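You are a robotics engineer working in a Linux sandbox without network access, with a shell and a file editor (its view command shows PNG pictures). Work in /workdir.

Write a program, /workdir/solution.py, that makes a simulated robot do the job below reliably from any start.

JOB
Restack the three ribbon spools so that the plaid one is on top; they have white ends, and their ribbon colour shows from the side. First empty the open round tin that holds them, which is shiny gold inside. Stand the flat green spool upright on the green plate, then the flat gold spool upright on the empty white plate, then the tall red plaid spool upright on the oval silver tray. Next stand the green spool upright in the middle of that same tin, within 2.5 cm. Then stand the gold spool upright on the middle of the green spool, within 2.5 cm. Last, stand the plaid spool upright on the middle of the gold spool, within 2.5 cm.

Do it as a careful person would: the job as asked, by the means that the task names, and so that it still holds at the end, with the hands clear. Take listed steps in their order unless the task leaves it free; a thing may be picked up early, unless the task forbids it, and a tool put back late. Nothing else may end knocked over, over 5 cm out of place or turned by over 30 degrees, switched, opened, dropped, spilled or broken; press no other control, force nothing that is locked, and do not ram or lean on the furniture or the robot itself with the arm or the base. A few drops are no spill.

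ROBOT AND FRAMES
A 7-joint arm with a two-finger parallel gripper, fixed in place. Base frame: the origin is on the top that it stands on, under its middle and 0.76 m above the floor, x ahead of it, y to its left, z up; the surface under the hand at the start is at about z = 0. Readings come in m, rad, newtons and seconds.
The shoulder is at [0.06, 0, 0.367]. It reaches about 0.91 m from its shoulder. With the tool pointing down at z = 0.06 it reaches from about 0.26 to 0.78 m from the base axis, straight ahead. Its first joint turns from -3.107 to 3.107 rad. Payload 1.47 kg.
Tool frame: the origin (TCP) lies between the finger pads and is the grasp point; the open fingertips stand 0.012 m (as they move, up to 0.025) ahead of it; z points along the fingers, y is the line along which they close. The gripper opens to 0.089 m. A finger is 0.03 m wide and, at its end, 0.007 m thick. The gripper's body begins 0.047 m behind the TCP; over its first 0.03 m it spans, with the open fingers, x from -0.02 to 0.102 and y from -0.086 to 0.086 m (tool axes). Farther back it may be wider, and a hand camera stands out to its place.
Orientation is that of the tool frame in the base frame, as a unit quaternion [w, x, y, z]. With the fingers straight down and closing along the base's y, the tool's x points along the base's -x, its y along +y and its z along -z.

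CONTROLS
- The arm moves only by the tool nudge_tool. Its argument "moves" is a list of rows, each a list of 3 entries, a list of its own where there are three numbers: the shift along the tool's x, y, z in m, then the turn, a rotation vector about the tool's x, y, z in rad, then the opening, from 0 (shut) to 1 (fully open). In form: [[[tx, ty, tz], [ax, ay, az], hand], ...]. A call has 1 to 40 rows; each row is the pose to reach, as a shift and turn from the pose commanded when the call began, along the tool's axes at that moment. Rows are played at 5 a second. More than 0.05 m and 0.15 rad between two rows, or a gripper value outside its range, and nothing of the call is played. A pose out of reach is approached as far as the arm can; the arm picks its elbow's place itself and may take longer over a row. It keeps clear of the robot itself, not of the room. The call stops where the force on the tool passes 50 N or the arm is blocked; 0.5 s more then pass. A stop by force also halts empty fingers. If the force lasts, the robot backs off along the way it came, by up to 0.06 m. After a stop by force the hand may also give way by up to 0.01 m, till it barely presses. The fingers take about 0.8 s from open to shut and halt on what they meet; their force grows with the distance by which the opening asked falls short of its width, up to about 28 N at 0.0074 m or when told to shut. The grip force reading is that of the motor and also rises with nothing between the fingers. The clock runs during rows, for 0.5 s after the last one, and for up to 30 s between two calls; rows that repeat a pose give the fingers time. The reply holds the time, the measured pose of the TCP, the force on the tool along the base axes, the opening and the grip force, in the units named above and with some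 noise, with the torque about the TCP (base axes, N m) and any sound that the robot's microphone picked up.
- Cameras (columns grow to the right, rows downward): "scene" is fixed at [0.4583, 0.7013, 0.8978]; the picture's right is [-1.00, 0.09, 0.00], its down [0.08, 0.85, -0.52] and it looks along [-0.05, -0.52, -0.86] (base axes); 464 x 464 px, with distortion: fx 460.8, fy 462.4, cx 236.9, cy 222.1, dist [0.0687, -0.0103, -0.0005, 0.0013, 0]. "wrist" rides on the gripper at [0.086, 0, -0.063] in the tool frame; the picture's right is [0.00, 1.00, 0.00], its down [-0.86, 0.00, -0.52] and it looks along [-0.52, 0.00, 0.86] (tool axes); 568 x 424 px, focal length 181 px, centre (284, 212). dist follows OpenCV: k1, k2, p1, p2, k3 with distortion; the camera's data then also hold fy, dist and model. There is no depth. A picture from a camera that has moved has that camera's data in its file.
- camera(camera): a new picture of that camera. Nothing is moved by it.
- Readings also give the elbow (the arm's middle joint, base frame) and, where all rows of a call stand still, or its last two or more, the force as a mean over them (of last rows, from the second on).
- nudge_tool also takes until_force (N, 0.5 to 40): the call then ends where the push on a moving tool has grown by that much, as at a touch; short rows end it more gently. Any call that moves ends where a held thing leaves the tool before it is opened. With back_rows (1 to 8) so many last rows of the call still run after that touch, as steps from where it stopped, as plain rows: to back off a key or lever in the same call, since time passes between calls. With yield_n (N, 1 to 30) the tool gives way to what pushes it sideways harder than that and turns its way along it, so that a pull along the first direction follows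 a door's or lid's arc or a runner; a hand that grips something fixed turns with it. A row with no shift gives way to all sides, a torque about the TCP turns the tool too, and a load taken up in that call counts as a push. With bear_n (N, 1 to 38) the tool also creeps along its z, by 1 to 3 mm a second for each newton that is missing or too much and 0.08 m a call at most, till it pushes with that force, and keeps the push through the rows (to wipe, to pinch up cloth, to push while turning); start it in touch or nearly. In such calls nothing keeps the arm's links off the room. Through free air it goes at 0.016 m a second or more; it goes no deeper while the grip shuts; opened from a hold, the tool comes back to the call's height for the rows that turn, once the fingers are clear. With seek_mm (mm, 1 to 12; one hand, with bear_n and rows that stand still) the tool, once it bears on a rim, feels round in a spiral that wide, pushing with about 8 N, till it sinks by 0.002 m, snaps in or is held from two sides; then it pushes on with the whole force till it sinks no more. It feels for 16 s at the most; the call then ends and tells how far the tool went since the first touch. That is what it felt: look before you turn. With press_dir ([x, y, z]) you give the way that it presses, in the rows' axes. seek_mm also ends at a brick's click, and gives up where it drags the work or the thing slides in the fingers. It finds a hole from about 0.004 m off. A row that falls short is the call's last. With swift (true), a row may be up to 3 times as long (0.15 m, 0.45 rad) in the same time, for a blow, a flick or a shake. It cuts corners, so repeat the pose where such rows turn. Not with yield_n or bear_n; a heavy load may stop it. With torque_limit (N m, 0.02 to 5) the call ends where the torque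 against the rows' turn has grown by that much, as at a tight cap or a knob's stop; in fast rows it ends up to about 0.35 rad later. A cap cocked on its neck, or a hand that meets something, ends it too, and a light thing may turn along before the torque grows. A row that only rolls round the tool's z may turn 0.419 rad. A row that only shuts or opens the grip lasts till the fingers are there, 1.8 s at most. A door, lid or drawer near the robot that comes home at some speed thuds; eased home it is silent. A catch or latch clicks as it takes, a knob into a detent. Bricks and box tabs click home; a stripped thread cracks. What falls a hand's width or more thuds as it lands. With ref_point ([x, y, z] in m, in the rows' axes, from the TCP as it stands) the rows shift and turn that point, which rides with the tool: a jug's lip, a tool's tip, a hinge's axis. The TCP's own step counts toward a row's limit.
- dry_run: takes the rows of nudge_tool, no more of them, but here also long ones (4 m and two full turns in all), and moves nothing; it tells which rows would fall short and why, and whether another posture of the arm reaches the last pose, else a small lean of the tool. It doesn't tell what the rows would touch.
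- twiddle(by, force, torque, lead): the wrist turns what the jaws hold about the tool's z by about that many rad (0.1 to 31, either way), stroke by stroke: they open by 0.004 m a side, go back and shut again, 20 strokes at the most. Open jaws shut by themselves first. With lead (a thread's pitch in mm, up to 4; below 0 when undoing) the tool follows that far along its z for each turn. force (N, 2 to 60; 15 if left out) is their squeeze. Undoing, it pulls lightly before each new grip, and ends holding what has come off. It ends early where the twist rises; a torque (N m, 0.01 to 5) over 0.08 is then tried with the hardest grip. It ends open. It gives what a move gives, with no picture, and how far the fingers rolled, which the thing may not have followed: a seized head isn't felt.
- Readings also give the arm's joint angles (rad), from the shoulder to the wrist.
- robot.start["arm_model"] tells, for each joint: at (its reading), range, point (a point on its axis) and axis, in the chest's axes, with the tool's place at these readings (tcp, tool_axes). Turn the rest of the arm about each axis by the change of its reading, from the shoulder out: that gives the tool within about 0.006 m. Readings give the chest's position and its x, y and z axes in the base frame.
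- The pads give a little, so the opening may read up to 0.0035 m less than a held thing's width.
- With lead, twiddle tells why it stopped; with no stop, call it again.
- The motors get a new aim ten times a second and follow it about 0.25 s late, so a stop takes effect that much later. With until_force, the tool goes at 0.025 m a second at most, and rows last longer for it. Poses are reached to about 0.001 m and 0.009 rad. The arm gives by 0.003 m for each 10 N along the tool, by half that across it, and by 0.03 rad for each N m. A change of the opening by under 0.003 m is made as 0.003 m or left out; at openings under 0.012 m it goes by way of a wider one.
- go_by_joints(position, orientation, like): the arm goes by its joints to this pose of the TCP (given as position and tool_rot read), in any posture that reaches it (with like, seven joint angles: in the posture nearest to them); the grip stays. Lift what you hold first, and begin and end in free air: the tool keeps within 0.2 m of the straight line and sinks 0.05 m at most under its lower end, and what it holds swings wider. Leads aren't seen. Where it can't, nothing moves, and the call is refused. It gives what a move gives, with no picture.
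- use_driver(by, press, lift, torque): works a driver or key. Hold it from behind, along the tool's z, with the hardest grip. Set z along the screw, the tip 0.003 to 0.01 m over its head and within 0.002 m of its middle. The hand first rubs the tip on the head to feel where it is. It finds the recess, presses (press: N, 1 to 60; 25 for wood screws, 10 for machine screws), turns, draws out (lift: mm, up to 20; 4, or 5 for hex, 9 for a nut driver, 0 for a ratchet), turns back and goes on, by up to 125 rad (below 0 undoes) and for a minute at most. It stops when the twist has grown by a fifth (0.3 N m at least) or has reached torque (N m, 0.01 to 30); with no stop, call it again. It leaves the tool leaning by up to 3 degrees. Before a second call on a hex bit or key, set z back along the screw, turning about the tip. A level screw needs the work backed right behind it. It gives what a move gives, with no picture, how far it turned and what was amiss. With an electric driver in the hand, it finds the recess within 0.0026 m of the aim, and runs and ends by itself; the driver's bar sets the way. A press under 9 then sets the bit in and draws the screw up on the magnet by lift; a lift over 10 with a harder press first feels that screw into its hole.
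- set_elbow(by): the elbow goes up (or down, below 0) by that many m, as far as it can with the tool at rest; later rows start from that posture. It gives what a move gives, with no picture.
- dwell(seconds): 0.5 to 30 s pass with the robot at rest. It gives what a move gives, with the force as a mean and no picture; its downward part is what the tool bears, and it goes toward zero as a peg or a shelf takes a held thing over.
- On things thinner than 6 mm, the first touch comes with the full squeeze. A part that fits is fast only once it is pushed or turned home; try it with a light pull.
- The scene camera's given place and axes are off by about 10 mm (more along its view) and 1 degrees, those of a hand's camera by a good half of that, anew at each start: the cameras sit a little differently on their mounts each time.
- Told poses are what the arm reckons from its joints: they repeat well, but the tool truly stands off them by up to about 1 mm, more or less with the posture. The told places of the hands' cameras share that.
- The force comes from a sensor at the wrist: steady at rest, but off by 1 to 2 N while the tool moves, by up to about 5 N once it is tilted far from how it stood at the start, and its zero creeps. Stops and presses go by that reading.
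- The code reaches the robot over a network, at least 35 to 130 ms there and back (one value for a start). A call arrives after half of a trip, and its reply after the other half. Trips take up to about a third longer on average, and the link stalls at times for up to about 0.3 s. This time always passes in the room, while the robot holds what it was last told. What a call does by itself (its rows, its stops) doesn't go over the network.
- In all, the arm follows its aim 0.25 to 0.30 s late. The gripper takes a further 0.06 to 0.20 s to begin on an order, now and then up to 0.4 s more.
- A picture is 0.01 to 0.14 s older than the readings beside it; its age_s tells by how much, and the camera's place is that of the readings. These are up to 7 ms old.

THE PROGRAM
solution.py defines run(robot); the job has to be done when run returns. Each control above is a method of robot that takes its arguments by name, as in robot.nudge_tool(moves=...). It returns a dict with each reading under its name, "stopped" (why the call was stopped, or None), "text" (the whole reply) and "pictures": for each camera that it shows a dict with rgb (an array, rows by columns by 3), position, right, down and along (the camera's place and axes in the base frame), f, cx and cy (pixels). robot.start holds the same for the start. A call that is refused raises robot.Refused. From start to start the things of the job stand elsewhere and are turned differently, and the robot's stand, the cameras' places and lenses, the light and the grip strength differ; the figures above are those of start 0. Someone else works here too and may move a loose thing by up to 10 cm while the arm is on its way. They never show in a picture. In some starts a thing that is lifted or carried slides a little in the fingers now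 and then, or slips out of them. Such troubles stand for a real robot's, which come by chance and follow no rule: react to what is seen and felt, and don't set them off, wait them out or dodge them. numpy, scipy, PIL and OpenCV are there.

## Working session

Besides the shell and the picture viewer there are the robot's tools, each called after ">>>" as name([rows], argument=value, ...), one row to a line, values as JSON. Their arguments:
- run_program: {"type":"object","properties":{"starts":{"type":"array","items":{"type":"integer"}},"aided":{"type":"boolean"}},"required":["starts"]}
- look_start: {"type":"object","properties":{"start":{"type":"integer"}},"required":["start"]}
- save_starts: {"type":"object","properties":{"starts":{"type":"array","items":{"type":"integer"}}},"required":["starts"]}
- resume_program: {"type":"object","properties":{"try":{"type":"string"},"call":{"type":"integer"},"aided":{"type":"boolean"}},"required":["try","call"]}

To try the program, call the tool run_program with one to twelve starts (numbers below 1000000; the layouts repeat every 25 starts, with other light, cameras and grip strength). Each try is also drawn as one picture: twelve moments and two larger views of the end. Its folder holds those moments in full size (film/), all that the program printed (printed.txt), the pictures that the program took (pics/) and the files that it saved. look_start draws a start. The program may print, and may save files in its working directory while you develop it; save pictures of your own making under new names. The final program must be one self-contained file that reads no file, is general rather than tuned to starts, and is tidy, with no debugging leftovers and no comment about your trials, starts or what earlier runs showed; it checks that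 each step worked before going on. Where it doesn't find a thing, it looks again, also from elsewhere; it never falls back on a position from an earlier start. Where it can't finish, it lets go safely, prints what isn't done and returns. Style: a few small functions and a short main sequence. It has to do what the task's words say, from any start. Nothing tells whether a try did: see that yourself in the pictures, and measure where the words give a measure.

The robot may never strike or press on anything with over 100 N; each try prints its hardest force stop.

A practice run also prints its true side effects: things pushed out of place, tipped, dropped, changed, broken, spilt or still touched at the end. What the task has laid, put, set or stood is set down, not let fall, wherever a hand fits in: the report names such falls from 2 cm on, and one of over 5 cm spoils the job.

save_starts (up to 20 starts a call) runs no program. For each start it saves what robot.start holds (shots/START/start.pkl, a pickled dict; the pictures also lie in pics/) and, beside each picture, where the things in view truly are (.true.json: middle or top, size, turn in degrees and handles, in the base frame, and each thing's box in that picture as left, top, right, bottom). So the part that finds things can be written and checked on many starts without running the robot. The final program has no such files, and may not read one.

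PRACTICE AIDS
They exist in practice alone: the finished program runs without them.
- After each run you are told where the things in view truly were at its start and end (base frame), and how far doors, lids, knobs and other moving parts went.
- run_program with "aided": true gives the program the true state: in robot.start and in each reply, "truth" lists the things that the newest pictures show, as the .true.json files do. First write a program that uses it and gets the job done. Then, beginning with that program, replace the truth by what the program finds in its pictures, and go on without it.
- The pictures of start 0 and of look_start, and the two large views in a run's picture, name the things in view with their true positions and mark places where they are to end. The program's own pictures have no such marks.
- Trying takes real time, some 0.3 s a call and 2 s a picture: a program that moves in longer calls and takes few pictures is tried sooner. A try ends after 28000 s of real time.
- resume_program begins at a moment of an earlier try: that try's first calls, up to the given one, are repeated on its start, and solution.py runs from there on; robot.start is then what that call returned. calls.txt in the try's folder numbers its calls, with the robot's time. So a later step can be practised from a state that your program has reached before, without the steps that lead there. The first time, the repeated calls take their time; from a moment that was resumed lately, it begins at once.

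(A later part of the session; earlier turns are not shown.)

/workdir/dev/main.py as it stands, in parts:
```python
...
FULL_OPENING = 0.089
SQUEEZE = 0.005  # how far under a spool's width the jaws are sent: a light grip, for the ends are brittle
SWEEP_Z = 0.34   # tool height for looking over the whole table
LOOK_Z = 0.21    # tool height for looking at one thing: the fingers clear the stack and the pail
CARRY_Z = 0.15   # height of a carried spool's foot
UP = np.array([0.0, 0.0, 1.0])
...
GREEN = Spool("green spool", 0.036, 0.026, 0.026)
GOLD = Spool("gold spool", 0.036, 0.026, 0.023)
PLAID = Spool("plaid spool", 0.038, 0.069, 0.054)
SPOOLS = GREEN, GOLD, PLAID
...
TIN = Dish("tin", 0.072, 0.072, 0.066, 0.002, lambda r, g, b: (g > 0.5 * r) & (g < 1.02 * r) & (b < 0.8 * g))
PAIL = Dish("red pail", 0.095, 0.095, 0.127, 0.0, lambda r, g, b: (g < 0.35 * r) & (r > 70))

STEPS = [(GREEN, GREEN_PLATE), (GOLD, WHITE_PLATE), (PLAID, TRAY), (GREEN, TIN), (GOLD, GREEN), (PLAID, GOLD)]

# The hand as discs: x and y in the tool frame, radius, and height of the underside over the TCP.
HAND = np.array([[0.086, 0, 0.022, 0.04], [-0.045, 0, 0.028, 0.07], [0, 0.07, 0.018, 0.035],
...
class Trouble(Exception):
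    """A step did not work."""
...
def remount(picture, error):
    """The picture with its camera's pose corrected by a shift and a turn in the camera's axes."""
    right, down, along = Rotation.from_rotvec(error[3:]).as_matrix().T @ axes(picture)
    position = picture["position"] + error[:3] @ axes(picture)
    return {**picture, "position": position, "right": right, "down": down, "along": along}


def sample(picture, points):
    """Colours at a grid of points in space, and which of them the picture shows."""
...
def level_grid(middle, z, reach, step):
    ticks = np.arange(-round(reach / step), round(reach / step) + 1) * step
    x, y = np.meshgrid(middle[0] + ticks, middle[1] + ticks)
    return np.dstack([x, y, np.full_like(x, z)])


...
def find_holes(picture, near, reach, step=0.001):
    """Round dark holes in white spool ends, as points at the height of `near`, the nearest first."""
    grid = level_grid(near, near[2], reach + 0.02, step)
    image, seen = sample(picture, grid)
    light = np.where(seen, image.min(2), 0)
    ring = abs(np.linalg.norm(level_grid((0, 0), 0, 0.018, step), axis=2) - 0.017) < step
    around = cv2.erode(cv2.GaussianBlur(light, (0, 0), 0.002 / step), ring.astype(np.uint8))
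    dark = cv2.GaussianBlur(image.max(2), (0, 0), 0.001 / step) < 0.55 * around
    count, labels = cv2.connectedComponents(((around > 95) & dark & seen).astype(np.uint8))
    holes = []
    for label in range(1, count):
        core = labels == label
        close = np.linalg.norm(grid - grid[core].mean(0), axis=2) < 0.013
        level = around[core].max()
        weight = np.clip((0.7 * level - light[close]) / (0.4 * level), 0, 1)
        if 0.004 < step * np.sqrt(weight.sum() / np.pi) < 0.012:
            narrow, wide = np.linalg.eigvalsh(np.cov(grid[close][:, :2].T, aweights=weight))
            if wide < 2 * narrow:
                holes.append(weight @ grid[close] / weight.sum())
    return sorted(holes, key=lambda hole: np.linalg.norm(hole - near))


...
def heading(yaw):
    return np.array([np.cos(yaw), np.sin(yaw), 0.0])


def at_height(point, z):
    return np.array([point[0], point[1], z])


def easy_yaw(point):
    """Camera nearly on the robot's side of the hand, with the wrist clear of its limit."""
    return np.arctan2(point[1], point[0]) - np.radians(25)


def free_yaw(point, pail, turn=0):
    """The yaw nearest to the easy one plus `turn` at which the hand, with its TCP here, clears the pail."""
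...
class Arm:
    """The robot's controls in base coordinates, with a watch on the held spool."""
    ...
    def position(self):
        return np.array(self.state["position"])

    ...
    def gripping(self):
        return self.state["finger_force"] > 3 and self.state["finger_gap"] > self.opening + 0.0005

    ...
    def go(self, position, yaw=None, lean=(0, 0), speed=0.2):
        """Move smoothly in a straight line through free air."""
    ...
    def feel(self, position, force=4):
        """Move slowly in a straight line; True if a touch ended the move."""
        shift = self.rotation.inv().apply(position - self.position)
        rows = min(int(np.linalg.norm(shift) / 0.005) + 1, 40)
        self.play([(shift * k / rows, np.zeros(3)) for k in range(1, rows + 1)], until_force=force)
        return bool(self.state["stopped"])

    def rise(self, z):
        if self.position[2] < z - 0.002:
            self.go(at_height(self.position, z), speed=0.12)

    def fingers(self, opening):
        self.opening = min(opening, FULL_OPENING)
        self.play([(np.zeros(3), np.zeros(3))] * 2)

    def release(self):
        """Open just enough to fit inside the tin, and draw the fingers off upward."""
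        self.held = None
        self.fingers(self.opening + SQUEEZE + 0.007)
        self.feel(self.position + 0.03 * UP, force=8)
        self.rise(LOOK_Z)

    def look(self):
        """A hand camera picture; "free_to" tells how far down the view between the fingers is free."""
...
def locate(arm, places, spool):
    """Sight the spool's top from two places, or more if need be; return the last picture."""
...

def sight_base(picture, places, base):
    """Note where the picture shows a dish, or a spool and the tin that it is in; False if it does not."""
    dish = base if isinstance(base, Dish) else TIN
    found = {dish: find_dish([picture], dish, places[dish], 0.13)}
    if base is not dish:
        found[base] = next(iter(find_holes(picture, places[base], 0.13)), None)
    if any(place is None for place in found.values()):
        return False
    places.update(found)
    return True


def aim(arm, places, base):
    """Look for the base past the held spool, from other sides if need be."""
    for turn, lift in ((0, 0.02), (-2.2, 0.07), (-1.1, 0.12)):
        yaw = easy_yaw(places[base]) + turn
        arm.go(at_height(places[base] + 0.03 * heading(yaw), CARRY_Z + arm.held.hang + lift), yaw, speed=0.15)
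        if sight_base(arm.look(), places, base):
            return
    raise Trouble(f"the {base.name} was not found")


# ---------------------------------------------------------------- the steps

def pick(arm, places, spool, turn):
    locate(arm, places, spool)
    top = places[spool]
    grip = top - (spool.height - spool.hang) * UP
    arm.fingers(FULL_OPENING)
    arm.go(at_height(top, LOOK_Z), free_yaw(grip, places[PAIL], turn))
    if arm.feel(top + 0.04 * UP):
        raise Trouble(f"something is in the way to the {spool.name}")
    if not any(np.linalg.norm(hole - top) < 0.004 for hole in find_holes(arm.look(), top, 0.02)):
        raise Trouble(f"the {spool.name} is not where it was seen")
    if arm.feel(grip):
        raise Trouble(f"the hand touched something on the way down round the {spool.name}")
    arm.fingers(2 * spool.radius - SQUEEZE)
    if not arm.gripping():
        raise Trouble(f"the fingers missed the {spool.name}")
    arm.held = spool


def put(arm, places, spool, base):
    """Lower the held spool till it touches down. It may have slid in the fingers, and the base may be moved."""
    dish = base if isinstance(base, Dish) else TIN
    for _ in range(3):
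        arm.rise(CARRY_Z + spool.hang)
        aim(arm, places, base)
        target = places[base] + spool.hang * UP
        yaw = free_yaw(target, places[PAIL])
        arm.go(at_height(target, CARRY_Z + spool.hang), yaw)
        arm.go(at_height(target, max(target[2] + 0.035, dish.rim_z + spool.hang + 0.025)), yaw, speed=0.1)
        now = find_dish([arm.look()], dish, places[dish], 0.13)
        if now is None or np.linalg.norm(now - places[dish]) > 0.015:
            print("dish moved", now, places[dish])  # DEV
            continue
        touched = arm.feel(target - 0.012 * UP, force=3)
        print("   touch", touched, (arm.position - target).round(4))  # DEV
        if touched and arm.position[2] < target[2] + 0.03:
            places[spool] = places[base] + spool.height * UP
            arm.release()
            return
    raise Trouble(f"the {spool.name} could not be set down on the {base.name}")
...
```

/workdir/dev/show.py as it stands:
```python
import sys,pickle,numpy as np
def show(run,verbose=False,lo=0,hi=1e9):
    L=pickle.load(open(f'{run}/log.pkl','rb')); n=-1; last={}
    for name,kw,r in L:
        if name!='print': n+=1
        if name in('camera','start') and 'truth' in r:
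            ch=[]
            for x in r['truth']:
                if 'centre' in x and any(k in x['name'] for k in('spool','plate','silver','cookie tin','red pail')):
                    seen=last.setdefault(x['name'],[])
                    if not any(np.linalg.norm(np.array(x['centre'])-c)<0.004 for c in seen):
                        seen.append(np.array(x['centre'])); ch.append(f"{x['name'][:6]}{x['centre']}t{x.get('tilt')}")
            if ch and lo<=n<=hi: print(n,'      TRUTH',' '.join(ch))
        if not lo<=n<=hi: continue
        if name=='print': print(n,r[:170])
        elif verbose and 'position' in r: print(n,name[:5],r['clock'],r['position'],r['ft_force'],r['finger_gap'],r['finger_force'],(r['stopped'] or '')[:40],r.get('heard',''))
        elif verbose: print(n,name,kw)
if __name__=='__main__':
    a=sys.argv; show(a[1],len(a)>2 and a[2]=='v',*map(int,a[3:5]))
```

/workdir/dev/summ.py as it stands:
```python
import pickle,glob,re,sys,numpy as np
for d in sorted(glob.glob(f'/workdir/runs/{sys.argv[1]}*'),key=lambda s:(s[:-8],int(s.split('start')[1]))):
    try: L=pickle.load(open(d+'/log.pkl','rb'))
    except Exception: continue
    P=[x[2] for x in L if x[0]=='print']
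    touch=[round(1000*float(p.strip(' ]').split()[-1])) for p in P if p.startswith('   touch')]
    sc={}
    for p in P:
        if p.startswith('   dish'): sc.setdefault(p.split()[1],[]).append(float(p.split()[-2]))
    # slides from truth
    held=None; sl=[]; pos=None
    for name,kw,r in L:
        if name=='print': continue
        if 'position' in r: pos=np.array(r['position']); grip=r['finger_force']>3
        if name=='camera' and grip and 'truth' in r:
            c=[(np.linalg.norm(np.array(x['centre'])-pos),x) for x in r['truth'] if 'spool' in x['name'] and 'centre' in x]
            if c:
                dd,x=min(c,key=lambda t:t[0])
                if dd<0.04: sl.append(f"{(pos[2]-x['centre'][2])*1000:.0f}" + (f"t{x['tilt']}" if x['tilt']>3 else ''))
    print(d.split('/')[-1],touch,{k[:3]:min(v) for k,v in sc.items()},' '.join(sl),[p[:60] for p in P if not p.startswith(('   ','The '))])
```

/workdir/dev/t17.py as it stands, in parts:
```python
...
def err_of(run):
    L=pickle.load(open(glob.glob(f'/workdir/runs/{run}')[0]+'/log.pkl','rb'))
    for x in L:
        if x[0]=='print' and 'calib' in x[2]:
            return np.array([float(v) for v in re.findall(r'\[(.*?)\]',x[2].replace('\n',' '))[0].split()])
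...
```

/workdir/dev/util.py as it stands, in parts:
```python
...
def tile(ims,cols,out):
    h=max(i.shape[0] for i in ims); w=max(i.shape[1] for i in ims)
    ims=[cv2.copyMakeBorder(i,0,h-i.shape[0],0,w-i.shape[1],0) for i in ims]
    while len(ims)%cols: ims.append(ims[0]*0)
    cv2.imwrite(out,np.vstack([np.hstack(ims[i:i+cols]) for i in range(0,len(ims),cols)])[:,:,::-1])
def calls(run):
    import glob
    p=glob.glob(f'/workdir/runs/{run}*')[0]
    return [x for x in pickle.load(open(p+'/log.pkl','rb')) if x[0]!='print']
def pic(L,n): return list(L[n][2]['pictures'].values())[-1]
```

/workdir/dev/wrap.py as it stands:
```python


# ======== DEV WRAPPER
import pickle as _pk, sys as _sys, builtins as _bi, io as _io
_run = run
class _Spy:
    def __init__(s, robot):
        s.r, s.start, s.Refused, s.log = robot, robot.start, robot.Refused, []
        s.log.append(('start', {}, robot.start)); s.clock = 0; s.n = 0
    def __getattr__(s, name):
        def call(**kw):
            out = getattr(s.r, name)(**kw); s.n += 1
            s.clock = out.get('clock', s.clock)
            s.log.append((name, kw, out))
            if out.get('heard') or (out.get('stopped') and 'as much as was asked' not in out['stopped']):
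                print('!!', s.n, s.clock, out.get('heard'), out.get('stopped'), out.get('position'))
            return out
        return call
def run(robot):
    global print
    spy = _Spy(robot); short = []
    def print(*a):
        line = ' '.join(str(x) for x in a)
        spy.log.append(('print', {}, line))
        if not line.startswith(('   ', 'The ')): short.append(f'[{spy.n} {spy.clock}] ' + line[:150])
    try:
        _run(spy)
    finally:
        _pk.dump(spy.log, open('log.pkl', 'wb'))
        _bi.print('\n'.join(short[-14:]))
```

>>> run_program(starts=[13,2], aided=true)

```text
start 13: the program ran to its end; ended at 277 s after 170 calls; force stops 0; side effects: none; picture: runs/013_start13/film.png
truly, at the start (base frame, m): satin ribbon spool middle [0.466, 0.484, 0.11], turned -45.0 degrees; side plate middle [0.509, 0.255, 0.01], turned -45.0 degrees; satin ribbon spool middle [0.466, 0.484, 0.084], turned -45.0 degrees; side plate middle [0.325, 0.142, 0.01], turned -45.0 degrees; plaid ribbon spool middle [0.466, 0.484, 0.037], turned -45.0 degrees; silver tray middle [0.587, -0.021, 0.018], turned -45.0 degrees; HO HO Joy treat bag pack middle [0.191, 0.337, 0.056], its own corners [[0.119, 0.42, 0.062], [0.172, 0.24, 0.017], [0.263, 0.258, 0.038], [0.21, 0.444, 0.061]], 100% lying open; large plain treat bag pack middle [0.17, 0.398, 0.06], its own corners [[0.088, 0.326, 0.041], [0.278, 0.361, 0.063], [0.258, 0.47, 0.062], [0.068, 0.434, 0.038]], 100% lying open; Merry Christmas treat bag pack middle [0.302, 0.355, 0.045], its own corners [[0.198, 0.375, 0.07], [0.321, 0.256, 0.001], [0.401, 0.338, 0.001], [0.278, 0.458, 0.067]], 92% lying open; patchwork treat bag pack middle [0.177, 0.425, 0.062], its own corners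 [[0.077, 0.337, 0.047], [0.304, 0.379, 0.06], [0.28, 0.512, 0.061], [0.053, 0.47, 0.043]], 100% lying open; lidless cookie tin middle [0.205, 0.389, 0.031], turned 155.0 degrees; small plain treat bag pack middle [0.363, 0.427, 0.001], its own corners [[0.291, 0.445, 0.001], [0.386, 0.357, 0.001], [0.434, 0.408, 0.001], [0.339, 0.496, 0.001]], 100% lying open; holly-print treat bag pack middle [0.022, 0.353, 0.004], its own corners [[-0.033, 0.305, 0.017], [0.092, 0.327, 0.002], [0.079, 0.401, 0.002], [-0.046, 0.378, 0.017]], 100% lying open; tin lid middle [0.364, 0.595, 0.067], turned -35.0 degrees; cookie tin middle [0.473, 0.482, 0.033], turned -5.0 degrees; large cookie tin middle [0.364, 0.595, 0.036], turned -35.0 degrees
truly, at the end (base frame, m): satin ribbon spool middle [0.472, 0.481, 0.015], turned -35.0 degrees; side plate middle [0.509, 0.255, 0.01], turned -45.0 degrees; satin ribbon spool middle [0.472, 0.481, 0.041], turned -35.0 degrees; side plate middle [0.325, 0.142, 0.01], turned -45.0 degrees; plaid ribbon spool middle [0.472, 0.482, 0.089], turned -51.0 degrees; silver tray middle [0.587, -0.021, 0.018], turned -45.0 degrees; tin lid middle [0.364, 0.595, 0.067], turned -35.0 degrees; tin lid middle [0.628, 0.435, 0.065], turned -45.0 degrees; cookie tin middle [0.473, 0.482, 0.033], turned -5.0 degrees; pail handle middle [0.644, 0.535, 0.078], turned to -0.0 degrees (shut 0.0, open 160.0); pail handle middle [0.613, 0.335, 0.078], turned to -0.0 degrees (shut 0.0, open 160.0); red pail middle [0.628, 0.435, 0.064], turned -9.0 degrees; green-ribboned little pail middle [0.783, 0.393, 0.2], turned -22.0 degrees; large cookie tin middle [0.364, 0.595, 0.036], turned -35.0 degrees; small cookie tin middle [0.628, 0.435, 0.037], turned -45.0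 degrees; small plain treat bag pack middle [0.363, 0.427, 0.001], its own corners [[0.291, 0.445, 0.001], [0.386, 0.357, 0.001], [0.434, 0.408, 0.001], [0.339, 0.496, 0.001]], 100% lying open
truly, parts that move: pail handle turns from 0 (shut) to 160 (open) degrees: -0 at the start, -0 to -0 on the way, -0 at the end; pail handle turns from 0 (shut) to 160 (open) degrees: -0 at the start, -0 to -0 on the way, -0 at the end; pail handle turns from 0 (shut) to 160 (open) degrees: -0 at the start, -0 to -0 on the way, -0 at the end

start 2: the program ran to its end; ended at 302 s after 171 calls; force stops 0; side effects: none; picture: runs/013_start2/film.png
truly, at the start (base frame, m): satin ribbon spool middle [0.501, 0.449, 0.11], turned -45.0 degrees; side plate middle [0.544, 0.219, 0.01], turned -45.0 degrees; satin ribbon spool middle [0.501, 0.449, 0.084], turned -45.0 degrees; side plate middle [0.361, 0.106, 0.01], turned -45.0 degrees; plaid ribbon spool middle [0.501, 0.449, 0.037], turned -45.0 degrees; silver tray middle [0.622, -0.056, 0.018], turned -45.0 degrees; Merry Christmas treat bag pack middle [0.338, 0.319, 0.045], its own corners [[0.234, 0.34, 0.07], [0.356, 0.221, 0.001], [0.437, 0.303, 0.001], [0.313, 0.423, 0.067]], 92% lying open; pail handle middle [0.648, 0.3, 0.078], turned to -0.0 degrees (shut 0.0, open 160.0); HO HO Joy treat bag pack middle [0.226, 0.302, 0.056], its own corners [[0.154, 0.384, 0.062], [0.208, 0.205, 0.017], [0.299, 0.223, 0.038], [0.246, 0.409, 0.061]], 100% lying open; large plain treat bag pack middle [0.206, 0.362, 0.06], its own corners [[0.123, 0.291, 0.041], [0.313, 0.326, 0.063], [0.293, 0.434, 0.062], [0.104, 0.399, 0.038]], 100% lying open; small plain treat bag pack middle [0.398, 0.391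, 0.001], its own corners [[0.327, 0.41, 0.001], [0.422, 0.321, 0.001], [0.469, 0.372, 0.001], [0.374, 0.461, 0.001]], 100% lying open; patchwork treat bag pack middle [0.212, 0.389, 0.062], its own corners [[0.112, 0.302, 0.047], [0.339, 0.344, 0.06], [0.315, 0.476, 0.061], [0.088, 0.435, 0.043]], 100% lying open; cookie tin middle [0.508, 0.446, 0.033], turned -5.0 degrees; lidless cookie tin middle [0.24, 0.354, 0.031], turned 155.0 degrees; tin lid middle [0.664, 0.4, 0.065], turned -45.0 degrees; red pail middle [0.664, 0.4, 0.064], turned -9.0 degrees
truly, at the end (base frame, m): satin ribbon spool middle [0.508, 0.444, 0.015], turned -35.0 degrees; side plate middle [0.544, 0.219, 0.01], turned -45.0 degrees; satin ribbon spool middle [0.509, 0.443, 0.041], turned -36.0 degrees; side plate middle [0.361, 0.106, 0.01], turned -45.0 degrees; plaid ribbon spool middle [0.508, 0.441, 0.089], turned -56.0 degrees; silver tray middle [0.622, -0.056, 0.018], turned -45.0 degrees; tin lid middle [0.399, 0.56, 0.067], turned -35.0 degrees; tin lid middle [0.664, 0.4, 0.065], turned -45.0 degrees; pail handle middle [0.68, 0.5, 0.078], turned to -0.0 degrees (shut 0.0, open 160.0); cookie tin middle [0.508, 0.446, 0.033], turned -5.0 degrees; pail handle middle [0.648, 0.3, 0.078], turned to -0.0 degrees (shut 0.0, open 160.0); red pail middle [0.664, 0.4, 0.064], turned -9.0 degrees; green-ribboned little pail middle [0.819, 0.358, 0.2], turned -22.0 degrees; small cookie tin middle [0.664, 0.4, 0.037], turned -45.0 degrees; large cookie tin middle [0.399, 0.56, 0.036], turned -35.0 degrees; small plain treat bag pack middle [0.398, 0.391, 0.001], its own corners [[0.327, 0.41, 0.001], [0.422, 0.321, 0.001], [0.469, 0.372, 0.001], [0.374, 0.461, 0.001]], 100% lying open
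truly, parts that move: pail handle turns from 0 (shut) to 160 (open) degrees: -0 at the start, -0 to -0 on the way, -0 at the end; pail handle turns from 0 (shut) to 160 (open) degrees: -0 at the start, -0 to -0 on the way, -0 at the end; pail handle turns from 0 (shut) to 160 (open) degrees: -0 at the start, -0 to -0 on the way, -0 at the end
```

```bash
cd /workdir/dev && cp main.py main_v2.py && python3 - <<'E'
s=open('main.py').read()
a=s.index('# ---------------------------------------------------------------- the steps')
s=s[:a]+'''# ---------------------------------------------------------------- the steps

def in_words(spool, base):
    return f"the {spool.name} {'in' if base is TIN else 'on'} the {base.name}"


def stands_on(places, spool, base):
    """Whether, as last seen, the spool stands in the middle of the base."""
    miss = places[spool] - spool.height * UP - places[base]
    print("   miss", miss.round(4))  # DEV
    return np.linalg.norm(miss[:2]) < (0.018 if base in FINAL_BASE.values() else 0.04) and abs(miss[2]) < 0.007


def has_shifted(places, base):
    """Whether the base is a spool that has left its place in the new stack."""
    return base in SPOOLS and not stands_on(places, base, FINAL_BASE[base])


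def pick(arm, places, spool, turn):
    """Grip the spool across its top end, after a last look from close by."""
    locate(arm, places, spool)
    top = places[spool]
    grip = top - (spool.height - spool.hang) * UP
    arm.fingers(FULL_OPENING)
    arm.go(at_height(top, LOOK_Z), free_yaw(grip, places[PAIL], turn))
    if arm.feel(top + 0.04 * UP):
        raise Trouble(f"something is in the way to the {spool.name}")
    if not any(np.linalg.norm(hole - top) < 0.004 for hole in find_holes(arm.look(), top, 0.02)):
        raise Trouble(f"the {spool.name} is not where it was seen")
    if arm.feel(grip) and arm.position[2] > grip[2] + 0.009:
        raise Trouble(f"the fingers do not get down round the {spool.name}")
    arm.fingers(2 * spool.radius - SQUEEZE)
    if not arm.gripping():
        raise Trouble(f"the fingers missed the {spool.name}")
    arm.held = spool


def lower(arm, places, base):
    """Lower the held spool till it touches; False if the dish has moved or the touch is not on the base."""
    hang, dish = arm.held.hang, dish_of(base)
    target = places[base] + hang * UP
    yaw = free_yaw(target, places[PAIL])
    arm.go(at_height(target, CARRY_Z + hang), yaw)
    arm.go(at_height(target, max(target[2] + 0.035, dish.rim_z + hang + 0.025)), yaw, speed=0.1)
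    now = find_dish([arm.look()], dish, places[dish], 0.13)
    if now is None or np.linalg.norm(now - places[dish]) > 0.015:
        print("dish moved", now, places[dish])  # DEV
        return False
    touched = arm.feel(target - 0.012 * UP, force=3)
    print("   touch", touched, (arm.position - target).round(4))  # DEV
    return touched and arm.position[2] < target[2] + 0.03  # a spool that has slid in the fingers touches early


def put(arm, places, spool, base):
    """Carry the held spool to the base and set it down in the middle."""
    for _ in range(3):
        arm.rise(CARRY_Z + spool.hang)
        aim(arm, places, base)
        if has_shifted(places, base):
            raise Trouble(f"the {base.name} has shifted")
        if lower(arm, places, base):
            places[spool] = places[base] + spool.height * UP
            arm.release()
            return
    raise Trouble(f"there is no firm place for {in_words(spool, base)}")


def check(arm, places, spool, base):
    """Look whether the spool stands where it should."""
    picture = locate(arm, places, spool)
    base_seen = base in SPOOLS or sight_base(picture, places, base)
    if not (base_seen and stands_on(places, spool, base)):
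        raise Trouble(f"the pictures do not show {in_words(spool, base)}, in its middle")


def let_go(arm, places):
    """Free the hand; a spool that it still holds is stood back where it was taken from."""
    if spool := arm.held:
        with suppress(Trouble):
            arm.rise(CARRY_Z + spool.hang)
            arm.go(at_height(places[spool], arm.position[2]), free_yaw(places[spool], places[PAIL]))
        with suppress(Trouble):
            arm.feel(at_height(arm.position, spool.hang - 0.005), force=3)
    arm.release()


def transfer(arm, places, spool, base):
    """Stand the spool on the base; each new attempt takes it with the hand turned another way."""
    for turn in (0, -0.4, -1.2, -2.0, -0.8):
        try:
            pick(arm, places, spool, turn)
            put(arm, places, spool, base)
            check(arm, places, spool, base)
            return
        except (Trouble, arm.robot.Refused) as trouble:
            print(f"Trouble: {trouble}.")
            if isinstance(trouble, Slip):
                places[spool] = at_height(arm.position, 0.06)
                arm.robot.camera(camera="scene")  # DEV
            let_go(arm, places)
            if has_shifted(places, base):
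                transfer(arm, places, base, FINAL_BASE[base])
    raise Trouble(f"all attempts to stand {in_words(spool, base)} failed")


def run(robot):
    arm, to_do = Arm(robot), list(STEPS)
    try:
        places = survey(arm)
        while to_do:
            transfer(arm, places, *to_do[0])
            print(f"Stood {in_words(*to_do.pop(0))}.")
        arm.rise(SWEEP_Z)
    except (Trouble, robot.Refused) as trouble:
        print(f"Giving up: {trouble}.")
        for step in to_do:
            print(f"Not done: stand {in_words(*step)}.")
'''
s=s.replace('''(GOLD, GREEN), (PLAID, GOLD)]
''','''(GOLD, GREEN), (PLAID, GOLD)]
FINAL_BASE = dict(STEPS[3:])
''')
s=s.replace('''def sight_base(picture, places, base):
    """Note where the picture shows a dish, or a spool and the tin that it is in; False if it does not."""
    dish = base if isinstance(base, Dish) else TIN
''','''def dish_of(base):
    return TIN if base in SPOOLS else base


def sight_base(picture, places, base):
    """Note where the picture shows a dish, or a spool and the tin that it is in; False if it does not."""
    dish = dish_of(base)
''')
open('main.py','w').write(s)
w=open('wrap.py').read().replace("('   ', 'The ')","('   ', 'Stood ')"); open('wrap.py','w').write(w)
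w=open('summ.py').read().replace("('   ','The ')","('   ','Stood ')"); open('summ.py','w').write(w)
E
cat > inject.py <<'E'

# ======== DEV: injected faults, by layout
_survey, _check, _find_dish, _transfer = survey, check, find_dish, transfer
_S = {}
def survey(arm):
    places = _survey(arm)
    _S['layout'] = int(round((places[GREEN][0] - 0.466) / 0.0355))
    print("layout", _S['layout'])
    return places
def transfer(arm, places, spool, base):
    if _S['layout'] != 2 and base not in SPOOLS and base not in _S:   # remembered dish is 10 cm off
        _S[base] = 1
        a = easy_yaw(places[base]) + (np.pi if _S['layout'] == 0 else -np.pi / 2)
        places[base] = places[base] + 0.1 * heading(a)
    _transfer(arm, places, spool, base)
def check(arm, places, spool, base):
    _check(arm, places, spool, base)
    if base is TIN and 'shift' not in _S:   # really move the green spool off the middle
        _S['shift'] = 1
        keep = places[GREEN].copy()
        pick(arm, places, GREEN, 0)
        arm.go(arm.position + 0.012 * UP, speed=0.05)
        arm.go(arm.position + 0.022 * heading(arm.yaw + (np.pi if _S['layout'] == 1 else 0)), speed=0.03)
        arm.feel(arm.position - 0.016 * UP, force=2)
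        print("shifted green to", arm.position)
        arm.release()
        places[GREEN] = keep
    if base is GREEN and _S['layout'] == 2:
        _S['blind'] = 1
def find_dish(pictures, dish, *a, **k):
    return None if 'blind' in _S else _find_dish(pictures, dish, *a, **k)
E
cat main.py inject.py wrap.py > ../solution.py; python3 -m py_compile ../solution.py; rm -rf ../__pycache__
```

```text
(no output)
```

>>> run_program(starts=[1,2,3], aided=true)

```text
start 1: the program ran to its end; ended at 285 s after 165 calls; force stops 0; side effects: none; picture: runs/014_start1/film.png
truly, at the start (base frame, m): satin ribbon spool middle [0.466, 0.484, 0.11], turned -45.0 degrees; side plate middle [0.509, 0.255, 0.01], turned -45.0 degrees; satin ribbon spool middle [0.466, 0.484, 0.084], turned -45.0 degrees; side plate middle [0.325, 0.142, 0.01], turned -45.0 degrees; plaid ribbon spool middle [0.466, 0.484, 0.037], turned -45.0 degrees; silver tray middle [0.587, -0.021, 0.018], turned -45.0 degrees; open tin top [0.473, 0.482, 0.004], turned -5.0 degrees; pail handle middle [0.613, 0.335, 0.078], turned to -0.0 degrees (shut 0.0, open 160.0); Merry Christmas treat bag pack middle [0.302, 0.355, 0.045], its own corners [[0.198, 0.375, 0.07], [0.321, 0.256, 0.001], [0.401, 0.338, 0.001], [0.278, 0.458, 0.067]], 92% lying open; cookie cup middle [0.317, -0.06, 0.028], turned 107.0 degrees; cookie cup middle [0.36, -0.085, 0.028], turned 167.0 degrees; cookie cup middle [0.395, -0.123, 0.031], turned -36.0 degrees; cookie cup middle [0.287, -0.099, 0.026], turned -107.0 degrees; HO HO Joy treat bag pack middle [0.191, 0.337, 0.056], its own corners [[0.119, 0.42, 0.062], [0.172, 0.24, 0.017], [0.263, 0.258, 0.038], [0.21, 0.444, 0.061]], 100%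 lying open; cookie cup middle [0.326, -0.128, 0.029], turned -86.0 degrees; cookie cup middle [0.433, -0.161, 0.03], turned -163.0 degrees
truly, at the end (base frame, m): satin ribbon spool middle [0.449, 0.478, 0.015], turned -45.0 degrees; side plate middle [0.509, 0.255, 0.01], turned -45.0 degrees; satin ribbon spool middle [0.327, 0.143, 0.019], turned -67.0 degrees; side plate middle [0.325, 0.142, 0.01], turned -45.0 degrees; plaid ribbon spool middle [0.587, -0.023, 0.054], turned -96.0 degrees; silver tray middle [0.587, -0.021, 0.018], turned -45.0 degrees; open tin top [0.474, 0.483, 0.004], turned -5.0 degrees; cookie tin middle [0.474, 0.483, 0.033], turned -5.0 degrees; tin lid middle [0.363, 0.597, 0.067], turned -35.0 degrees; small plain treat bag pack middle [0.363, 0.427, 0.001], its own corners [[0.291, 0.445, 0.001], [0.386, 0.357, 0.001], [0.434, 0.408, 0.001], [0.339, 0.496, 0.001]], 100% lying open; tin lid middle [0.628, 0.435, 0.065], turned -45.0 degrees; pail handle middle [0.644, 0.535, 0.078], turned to -0.0 degrees (shut 0.0, open 160.0); red pail middle [0.628, 0.435, 0.064], turned -9.0 degrees; Merry Christmas treat bag pack middle [0.302, 0.355, 0.045], its own corners [[0.198, 0.375, 0.07], [0.321, 0.256, 0.001], [0.401, 0.338, 0.001], [0.278, 0.458, 0.067]], 92% lying open; pail handle middle [0.613, 0.335, 0.078], turned to -0.0 degrees (shut 0.0, open 160.0); tin lid middle [0.497, 0.713, 0.008], turned -45.0 degrees
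truly, parts that move: pail handle turns from 0 (shut) to 160 (open) degrees: -0 at the start, -0 to -0 on the way, -0 at the end; pail handle turns from 0 (shut) to 160 (open) degrees: -0 at the start, -0 to -0 on the way, -0 at the end; pail handle turns from 0 (shut) to 160 (open) degrees: -0 at the start, -0 to -0 on the way, -0 at the end
[25 38.7] layout 0
[121 198.7] Trouble: the pictures do not show the green spool in the tin, in its middle.
[132 216.4] Trouble: the fingers do not get down round the green spool.
[142 236.3] Trouble: something is in the way to the green spool.
[152 258.5] Trouble: something is in the way to the green spool.
[162 280.0] Trouble: something is in the way to the green spool.
[165 285.2] Giving up: all attempts to stand the green spool in the tin failed.
[165 285.2] Not done: stand the green spool in the tin.
[165 285.2] Not done: stand the gold spool on the green spool.
[165 285.2] Not done: stand the plaid spool on the gold spool.

start 2: the program ran to its end; ended at 392 s after 208 calls; force stops 0; side effects: none; picture: runs/014_start2/film.png
truly, at the start (base frame, m): satin ribbon spool middle [0.501, 0.449, 0.11], turned -45.0 degrees; side plate middle [0.544, 0.219, 0.01], turned -45.0 degrees; satin ribbon spool middle [0.501, 0.449, 0.084], turned -45.0 degrees; side plate middle [0.361, 0.106, 0.01], turned -45.0 degrees; plaid ribbon spool middle [0.501, 0.449, 0.037], turned -45.0 degrees; silver tray middle [0.622, -0.056, 0.018], turned -45.0 degrees; Merry Christmas treat bag pack middle [0.338, 0.319, 0.045], its own corners [[0.234, 0.34, 0.07], [0.356, 0.221, 0.001], [0.437, 0.303, 0.001], [0.313, 0.423, 0.067]], 92% lying open; pail handle middle [0.648, 0.3, 0.078], turned to -0.0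 degrees (shut 0.0, open 160.0); HO HO Joy treat bag pack middle [0.226, 0.302, 0.056], its own corners [[0.154, 0.384, 0.062], [0.208, 0.205, 0.017], [0.299, 0.223, 0.038], [0.246, 0.409, 0.061]], 100% lying open; large plain treat bag pack middle [0.206, 0.362, 0.06], its own corners [[0.123, 0.291, 0.041], [0.313, 0.326, 0.063], [0.293, 0.434, 0.062], [0.104, 0.399, 0.038]], 100% lying open; small plain treat bag pack middle [0.398, 0.391, 0.001], its own corners [[0.327, 0.41, 0.001], [0.422, 0.321, 0.001], [0.469, 0.372, 0.001], [0.374, 0.461, 0.001]], 100% lying open; patchwork treat bag pack middle [0.212, 0.389, 0.062], its own corners [[0.112, 0.302, 0.047], [0.339, 0.344, 0.06], [0.315, 0.476, 0.061], [0.088, 0.435, 0.043]], 100% lying open; cookie tin middle [0.508, 0.446, 0.033], turned -5.0 degrees; lidless cookie tin middle [0.24, 0.354, 0.031], turned 155.0 degrees; tin lid middle [0.664, 0.4, 0.065], turned -45.0 degrees; red pail middle [0.664, 0.4, 0.064], turned -9.0 degrees
truly, at the end (base frame, m): satin ribbon spool middle [0.491, 0.434, 0.015], turned -36.0 degrees; side plate middle [0.544, 0.219, 0.01], turned -45.0 degrees; satin ribbon spool middle [0.363, 0.103, 0.019], turned -69.0 degrees; side plate middle [0.361, 0.106, 0.01], turned -45.0 degrees; plaid ribbon spool middle [0.622, -0.056, 0.054], turned -102.0 degrees; silver tray middle [0.622, -0.056, 0.018], turned -45.0 degrees; open tin top [0.51, 0.446, 0.004], turned -5.0 degrees; cookie tin middle [0.51, 0.446, 0.033], turned -5.0 degrees; tin lid middle [0.399, 0.56, 0.067], turned -35.0 degrees; tin lid middle [0.664, 0.4, 0.065], turned -45.0 degrees; small plain treat bag pack middle [0.398, 0.391, 0.001], its own corners [[0.327, 0.41, 0.001], [0.422, 0.321, 0.001],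 [0.469, 0.372, 0.001], [0.374, 0.461, 0.001]], 100% lying open; red pail middle [0.664, 0.4, 0.064], turned -9.0 degrees; pail handle middle [0.68, 0.5, 0.078], turned to -0.0 degrees (shut 0.0, open 160.0); large cookie tin middle [0.399, 0.56, 0.036], turned -35.0 degrees; Merry Christmas treat bag pack middle [0.338, 0.319, 0.045], its own corners [[0.234, 0.34, 0.07], [0.356, 0.221, 0.001], [0.437, 0.303, 0.001], [0.313, 0.423, 0.067]], 92% lying open; small cookie tin middle [0.664, 0.4, 0.037], turned -45.0 degrees
truly, parts that move: pail handle turns from 0 (shut) to 160 (open) degrees: -0 at the start, -0 to -0 on the way, -0 at the end; pail handle turns from 0 (shut) to 160 (open) degrees: -0 at the start, -0 to -0 on the way, -0 at the end; pail handle turns from 0 (shut) to 160 (open) degrees: -0 at the start, -0 to -0 on the way, -0 at the end
[26 44.5] layout 1
[135 238.0] shifted green to [0.4893 0.4316 0.0336]
[151 271.1] Trouble: the green spool has shifted.
[164 303.2] Trouble: the green spool is not where it was seen.
[175 321.2] Trouble: the green spool is not where it was seen.
[185 341.8] Trouble: something is in the way to the green spool.
[195 364.4] Trouble: something is in the way to the green spool.
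[205 386.4] Trouble: something is in the way to the green spool.
[208 391.9] Giving up: all attempts to stand the green spool in the tin failed.
[208 391.9] Not done: stand the gold spool on the green spool.
[208 391.9] Not done: stand the plaid spool on the gold spool.

start 3: the program ran to its end; ended at 654 s after 318 calls; force stops 0; side effects: none; picture: runs/014_start3/film.png
truly, at the start (base frame, m): satin ribbon spool middle [0.537, 0.414, 0.11], turned -45.0 degrees; side plate middle [0.58, 0.184, 0.01], turned -45.0 degrees; satin ribbon spool middle [0.537, 0.414, 0.084], turned -45.0 degrees; side plate middle [0.396, 0.071, 0.01], turned -45.0 degrees; plaid ribbon spool middle [0.537, 0.414, 0.037], turned -45.0 degrees; silver tray middle [0.658, -0.092, 0.018], turned -45.0 degrees; Merry Christmas treat bag pack middle [0.373, 0.284, 0.045], its own corners [[0.269, 0.305, 0.07], [0.391, 0.185, 0.001], [0.472, 0.267, 0.001], [0.349, 0.387, 0.067]], 92% lying open; HO HO Joy treat bag pack middle [0.262, 0.267, 0.056], its own corners [[0.189, 0.349, 0.062], [0.243, 0.17, 0.017], [0.334, 0.187, 0.038], [0.281, 0.374, 0.061]], 100% lying open; patchwork treat bag pack middle [0.248, 0.354, 0.062], its own corners [[0.147, 0.267, 0.047], [0.374, 0.308, 0.06], [0.351, 0.441, 0.061], [0.123, 0.4, 0.043]], 100% lying open; large plain treat bag pack middle [0.241, 0.327, 0.06], its own corners [[0.158, 0.255, 0.041], [0.349, 0.291, 0.063], [0.329, 0.399, 0.062], [0.139, 0.364, 0.038]], 100% lying open; small plain treat bag pack middle [0.433, 0.356, 0.001], its own corners [[0.362, 0.375, 0.001], [0.457, 0.286, 0.001], [0.505, 0.337, 0.001], [0.41, 0.426, 0.001]], 100% lying open; tin lid middle [0.435, 0.524, 0.067], turned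 -35.0 degrees; cookie tin middle [0.544, 0.411, 0.033], turned -5.0 degrees; pail handle middle [0.683, 0.264, 0.078], turned to -0.0 degrees (shut 0.0, open 160.0); large cookie tin middle [0.435, 0.524, 0.036], turned -35.0 degrees; tin lid middle [0.699, 0.364, 0.065], turned -45.0 degrees
truly, at the end (base frame, m): satin ribbon spool middle [0.544, 0.41, 0.015], turned -36.0 degrees; side plate middle [0.58, 0.184, 0.01], turned -45.0 degrees; satin ribbon spool middle [0.541, 0.407, 0.041], turned -8.0 degrees; side plate middle [0.396, 0.071, 0.01], turned -45.0 degrees; plaid ribbon spool middle [0.655, -0.095, 0.054], turned 166.0 degrees; silver tray middle [0.658, -0.092, 0.018], turned -45.0 degrees; cookie cup middle [0.503, -0.232, 0.03], turned -163.0 degrees; cookie cup middle [0.536, -0.272, 0.031], turned -74.0 degrees; cookie cup middle [0.466, -0.194, 0.031], turned -36.0 degrees; cookie cup middle [0.665, -0.331, 0.032], turned 92.0 degrees; cookie cup middle [0.431, -0.155, 0.028], turned 167.0 degrees; cookie cup middle [0.617, -0.331, 0.036], turned -169.0 degrees; cookie cup middle [0.468, -0.265, 0.028], turned 43.0 degrees; cookie cup middle [0.433, -0.231, 0.031], turned -167.0 degrees; cookie cup middle [0.5, -0.304, 0.026], turned -128.0 degrees; cookie cup middle [0.705, -0.356, 0.032], turned -144.0 degrees
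truly, parts that move: pail handle turns from 0 (shut) to 160 (open) degrees: -0 at the start, -0 to -0 on the way, -0 at the end; pail handle turns from 0 (shut) to 160 (open) degrees: -0 at the start, -0 to -0 on the way, -0 at the end; pail handle turns from 0 (shut) to 160 (open) degrees: -0 at the start, -0 to -0 on the way, -0 at the end
[29 55.8] layout 2
[138 238.7] shifted green to [0.5623 0.418  0.031 ]
[154 271.1] Trouble: the green spool has shifted.
[224 407.9] Trouble: the gold spool was not found.
[246 462.5] Trouble: the gold spool was not found.
[268 518.9] Trouble: the gold spool was not found.
[291 577.8] Trouble: the gold spool was not found.
[313 632.6] Trouble: the gold spool was not found.
[318 654.2] Giving up: all attempts to stand the plaid spool on the gold spool failed.
[318 654.2] Not done: stand the plaid spool on the gold spool.
```

```bash
cd /workdir && python3 dev/show.py runs/014_start1 n 26 135 | grep -E "dish|touch|Trouble|miss|top g" | cut -c1-110; python3 dev/show.py runs/014_start1 v 125 143 | cut -c1-130; echo; python3 dev/show.py runs/014_start2 v 156 165 | cut -c1-130
```

```text
29    top green spool [0.4653 0.4843 0.1231] 0.0001
38    dish green plate [0.509 0.256 0.02 ] 0.85 0.29
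41    dish green plate [0.511 0.256 0.02 ] 0.85 0.37
42    touch True [ 0.0001  0.0002 -0.0003]
49    top green spool [0.5086 0.256  0.032 ] 0.0001
49    dish green plate [0.509 0.256 0.02 ] 0.89 0.32
49    miss [-0.0001 -0.     -0.    ]
53    top gold spool [0.4657 0.4846 0.096 ] 0.0001
62    dish white plate [0.327 0.144 0.02 ] 0.9 0.24
65    dish white plate [0.327 0.142 0.02 ] 0.92 0.25
66    touch True [-0.0006 -0.0007 -0.0007]
73    top gold spool [0.3261 0.1424 0.0321] 0.0
73    dish white plate [0.325 0.142 0.02 ] 0.95 0.22
73    miss [0.0014 0.0009 0.0001]
86    dish silver tray [ 0.586 -0.022  0.034] 0.82 0.66
89    dish silver tray [ 0.584 -0.02   0.034] 0.79 0.62
90    touch True [ 0.0008 -0.0004 -0.0003]
97    dish silver tray [ 0.586 -0.022  0.034] 0.9 0.58
97    miss [ 0.0006 -0.0011 -0.0008]
101    top green spool [0.5092 0.2565 0.0308] 0.0002
110    dish tin [0.448 0.476 0.066] 0.59 0.34
113    dish tin [0.462 0.478 0.066] 0.58 0.37
114    touch True [-0.0004  0.0004  0.0096]
121    top green spool [0.4478 0.4763 0.0273] 0.0
121    dish tin [0.472 0.482 0.066] 0.78 0.34
121    miss [-0.0241 -0.0058 -0.0007]
121 Trouble: the pictures do not show the green spool in the tin, in its middle.
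127    top green spool [0.4476 0.4764 0.0275] 0.0002
132 Trouble: the fingers do not get down round the green spool.
125 camera {'camera': 'wrist'}
126 nudge 205.3 [0.4481, 0.4767, 0.2089] [-0.2, -0.4, 0.1] 0.0888 0.1  
127 camera {'camera': 'wrist'}
127    top green spool [0.4476 0.4764 0.0275] 0.0002
128 nudge 206.3 [0.448, 0.4766, 0.2092] [-0.1, -0.1, 0.7] 0.0888 0.1  
129 nudge 207.8 [0.4473, 0.476, 0.21] [0.1, -0.2, 0.6] 0.0888 0.0  
130 nudge 214.2 [0.4478, 0.4766, 0.0672] [0.1, 0.1, 0.8] 0.0888 0.0  
131 camera {'camera': 'wrist'}
132 nudge 216.4 [0.4481, 0.4764, 0.0375] [0.2, 0.2, 1.1] 0.0888 0.1 stopped in row 8: the force on the tool  
132 Trouble: the fingers do not get down round the green spool.
133 nudge 217.4 [0.448, 0.4765, 0.0375] [0.4, 0.1, 1.0] 0.0888 0.0  
134 nudge 219.4 [0.4478, 0.4761, 0.0674] [0.1, 0.0, 0.6] 0.0888 0.1  
135 nudge 222.0 [0.4475, 0.4768, 0.2103] [-0.2, 0.0, 0.5] 0.0888 0.1  
136 nudge 223.6 [0.3976, 0.4015, 0.232] [0.0, 0.3, 0.4] 0.0888 0.0  
137 camera {'camera': 'wrist'}
138 nudge 225.3 [0.4474, 0.4763, 0.2095] [0.2, 0.0, 0.4] 0.0888 0.0  
139 camera {'camera': 'wrist'}
139    top green spool [0.4477 0.4761 0.0275] 0.0002
140 nudge 226.4 [0.4474, 0.4762, 0.2097] [0.3, -0.1, 0.6] 0.0888 0.0  
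141 nudge 230.0 [0.4479, 0.4764, 0.2108] [-0.1, -0.3, 0.5] 0.0888 0.1  
142 nudge 236.3 [0.4474, 0.4764, 0.0778] [0.2, -0.2, 1.0] 0.0888 0.0 stopped in row 29: the force on the tool 
142 Trouble: something is in the way to the green spool.
143 nudge 237.3 [0.4473, 0.4765, 0.0779] [0.2, 0.0, 1.0] 0.0888 0.0  

156 nudge 289.3 [0.3629, 0.1026, 0.2101] [-0.2, 0.6, 0.5] 0.0792 0.0  
156    miss [-0.0158 -0.013  -0.0001]
157 nudge 292.4 [0.4341, 0.3618, 0.2336] [0.2, 0.2, 0.4] 0.0792 0.0  
158 camera {'camera': 'wrist'}
159 nudge 294.2 [0.4899, 0.4325, 0.2101] [-0.4, 0.7, 0.5] 0.0792 0.0  
160 camera {'camera': 'wrist'}
160    top green spool [0.4906 0.4317 0.0283] 0.0002
161 nudge 295.6 [0.4899, 0.4323, 0.2101] [-0.4, 0.5, 0.5] 0.0887 0.2  
162 nudge 296.7 [0.4911, 0.4316, 0.2096] [0.1, 0.4, 0.4] 0.0887 0.0  
163 nudge 303.2 [0.4896, 0.4313, 0.0684] [0.1, 0.2, 0.5] 0.0887 0.1  
164 camera {'camera': 'wrist'}
164 Trouble: the green spool is not where it was seen.
165 nudge 304.4 [0.4896, 0.4313, 0.0686] [0.2, 0.3, 0.6] 0.0887 0.0  
```

```bash
cd /workdir/dev && cat > t22.py <<'E'
from util import *
import main as m
from t17 import err_of
L1=calls('014_start1'); L2=calls('014_start2')
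e=err_of('014_start2'); p={**m.remount(pic(L2,164),e),'free_to':0.75}
top=np.array([0.4906,0.4317,0.0283]); print(m.find_holes(p,top,0.02))
im,seen=m.sample(p,m.level_grid(top,top[2],0.05,0.00025))
tile([pic(L1,110)['rgb'],pic(L1,113)['rgb'],pic(L2,164)['rgb'],im.astype(np.uint8)],2,'/workdir/v.png')
E
python3 t22.py
```

```text
[]
```

View /workdir/v.png

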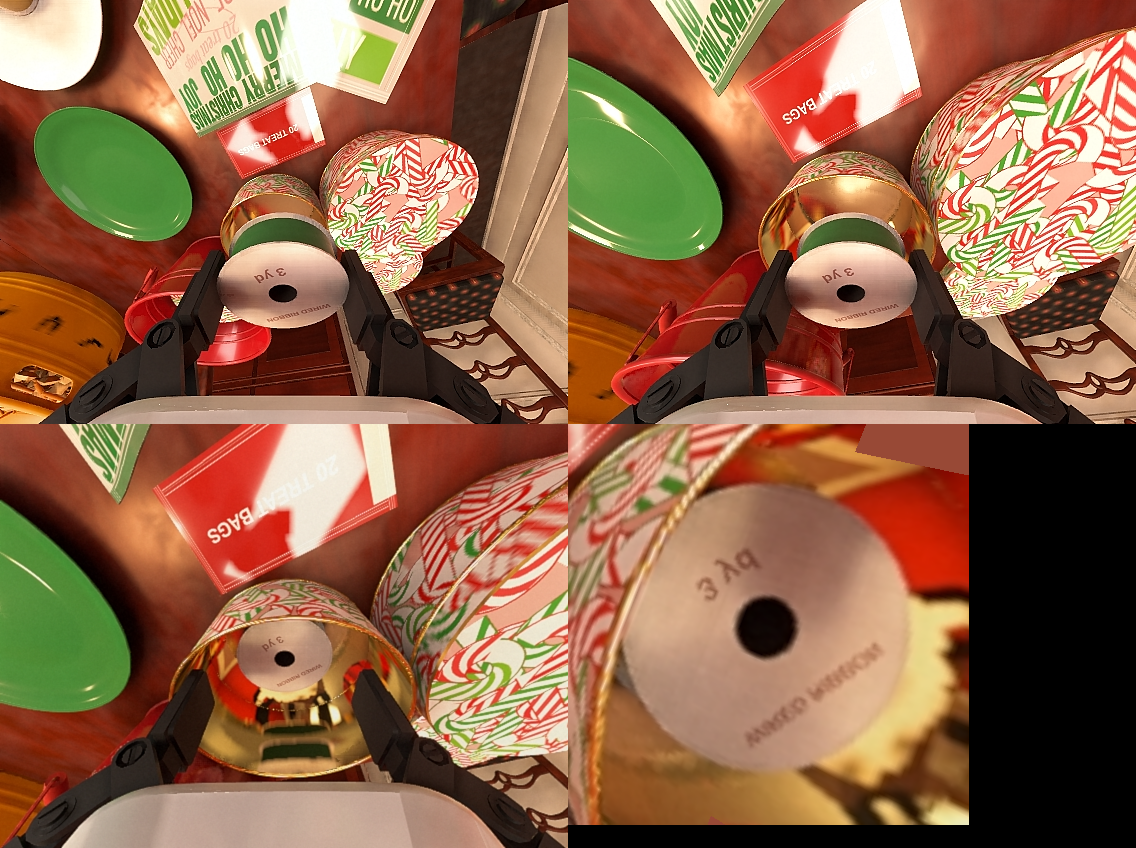

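```bash
cd /workdir/dev && python3 - <<'E'
s=open('main.py').read()
s=s.replace("(around > 95)","(around > 45)")
s=s.replace('''    """Look for the base past the held spool, from other sides if need be."""
    for turn, lift in ((0, 0.02), (-2.2, 0.07), (-1.1, 0.12)):
        yaw = easy_yaw(places[base]) + turn
        arm.go(at_height(places[base] + 0.03 * heading(yaw), CARRY_Z + arm.held.hang + lift), yaw, speed=0.15)
        if sight_base(arm.look(), places, base):
            return
''','''    """Look for the base past the held spool, from one side after another, till it is seen where it was last."""
    for turn, lift in ((0, 0.02), (-2.2, 0.07), (-1.1, 0.12), (0, 0.04)):
        last = places[base]
        yaw = easy_yaw(last) + turn
        arm.go(at_height(last + 0.03 * heading(yaw), CARRY_Z + arm.held.hang + lift), yaw, speed=0.15)
        if sight_base(arm.look(), places, base) and np.linalg.norm(places[base] - last) < 0.02:
            return
''')
s=s.replace("arm.position[2] > grip[2] + 0.009","arm.position[2] > grip[2] + 0.012")
open('main.py','w').write(s)
E
cat > t23.py <<'E'
from util import *
import main as m, glob
from t17 import err_of
from multiprocessing import Pool
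def work(run):
    L=calls(run); e=err_of(run); lv=[]; F=[]; nt=0; miss_low=0
    for n,(name,kw,r) in enumerate(L):
        if name!='camera' or kw['camera']!='wrist': continue
        st=[x[2] for x in L[:n] if 'finger_force' in x[2]][-1]
        if st['finger_force']>3: continue
        p={**m.remount(pic(L,n),e),'free_to':0.75}
        sp=[np.array(x['centre'])+[0,0,(0.0345 if 'plaid' in x['name'] else 0.013)] for x in r['truth'] if 'spool' in x['name'] and 'centre' in x]
        pos=np.array(st['position'])
        low=[s for s in sp if np.linalg.norm(s+[0,0,0.04]-pos)<0.008]
        if low:
            hs=m.find_holes(p,low[0],0.02); miss_low+=not hs
            g=m.level_grid(low[0],low[0][2],0.02,0.001); im,_=m.sample(p,g); rad=np.linalg.norm(g-low[0],axis=2)
            lv.append(int(cv2.GaussianBlur(im.min(2),(0,0),2)[abs(rad-0.017)<0.001].min()))
        elif p['position'][2]>0.24 and n%2:
            for h in m.find_holes(p,np.array([*pos[:2],0.06]),0.35,0.0015):
                d=h-p['position']; d/=np.linalg.norm(d)
                if sp and min(np.linalg.norm(np.cross(s-p['position'],d)) for s in sp)<0.008: nt+=1
                else: F.append((run,n,h.round(2),m.sample(p,m.level_grid(h,0.06,0.05,0.001))[0].astype(np.uint8)))
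    return min(lv or [999]),nt,F,miss_low
if __name__=='__main__':
    runs=[d.split('/')[-1] for d in sorted(glob.glob('/workdir/runs/01[0-4]*'))]
    with Pool(2) as P: R=P.map(work,runs)
    print('lowest level per run',[r[0] for r in R]); print('true',sum(r[1] for r in R),'missed low',sum(r[3] for r in R))
    F=sum([r[2] for r in R],[]); print('false',len(F),[f[:3] for f in F][:8])
    if F: tile([f[3] for f in F[:48]],12,'/workdir/v.png')
E
python3 t23.py
```

```text
lowest level per run [141, 135, 124, 127, 129, 165, 100, 107, 90, 129, 120, 131, 136, 141, 128, 112, 140, 132, 109, 123, 145, 149, 145, 108, 79, 76, 104]
true 876 missed low 0
false 0 []
```

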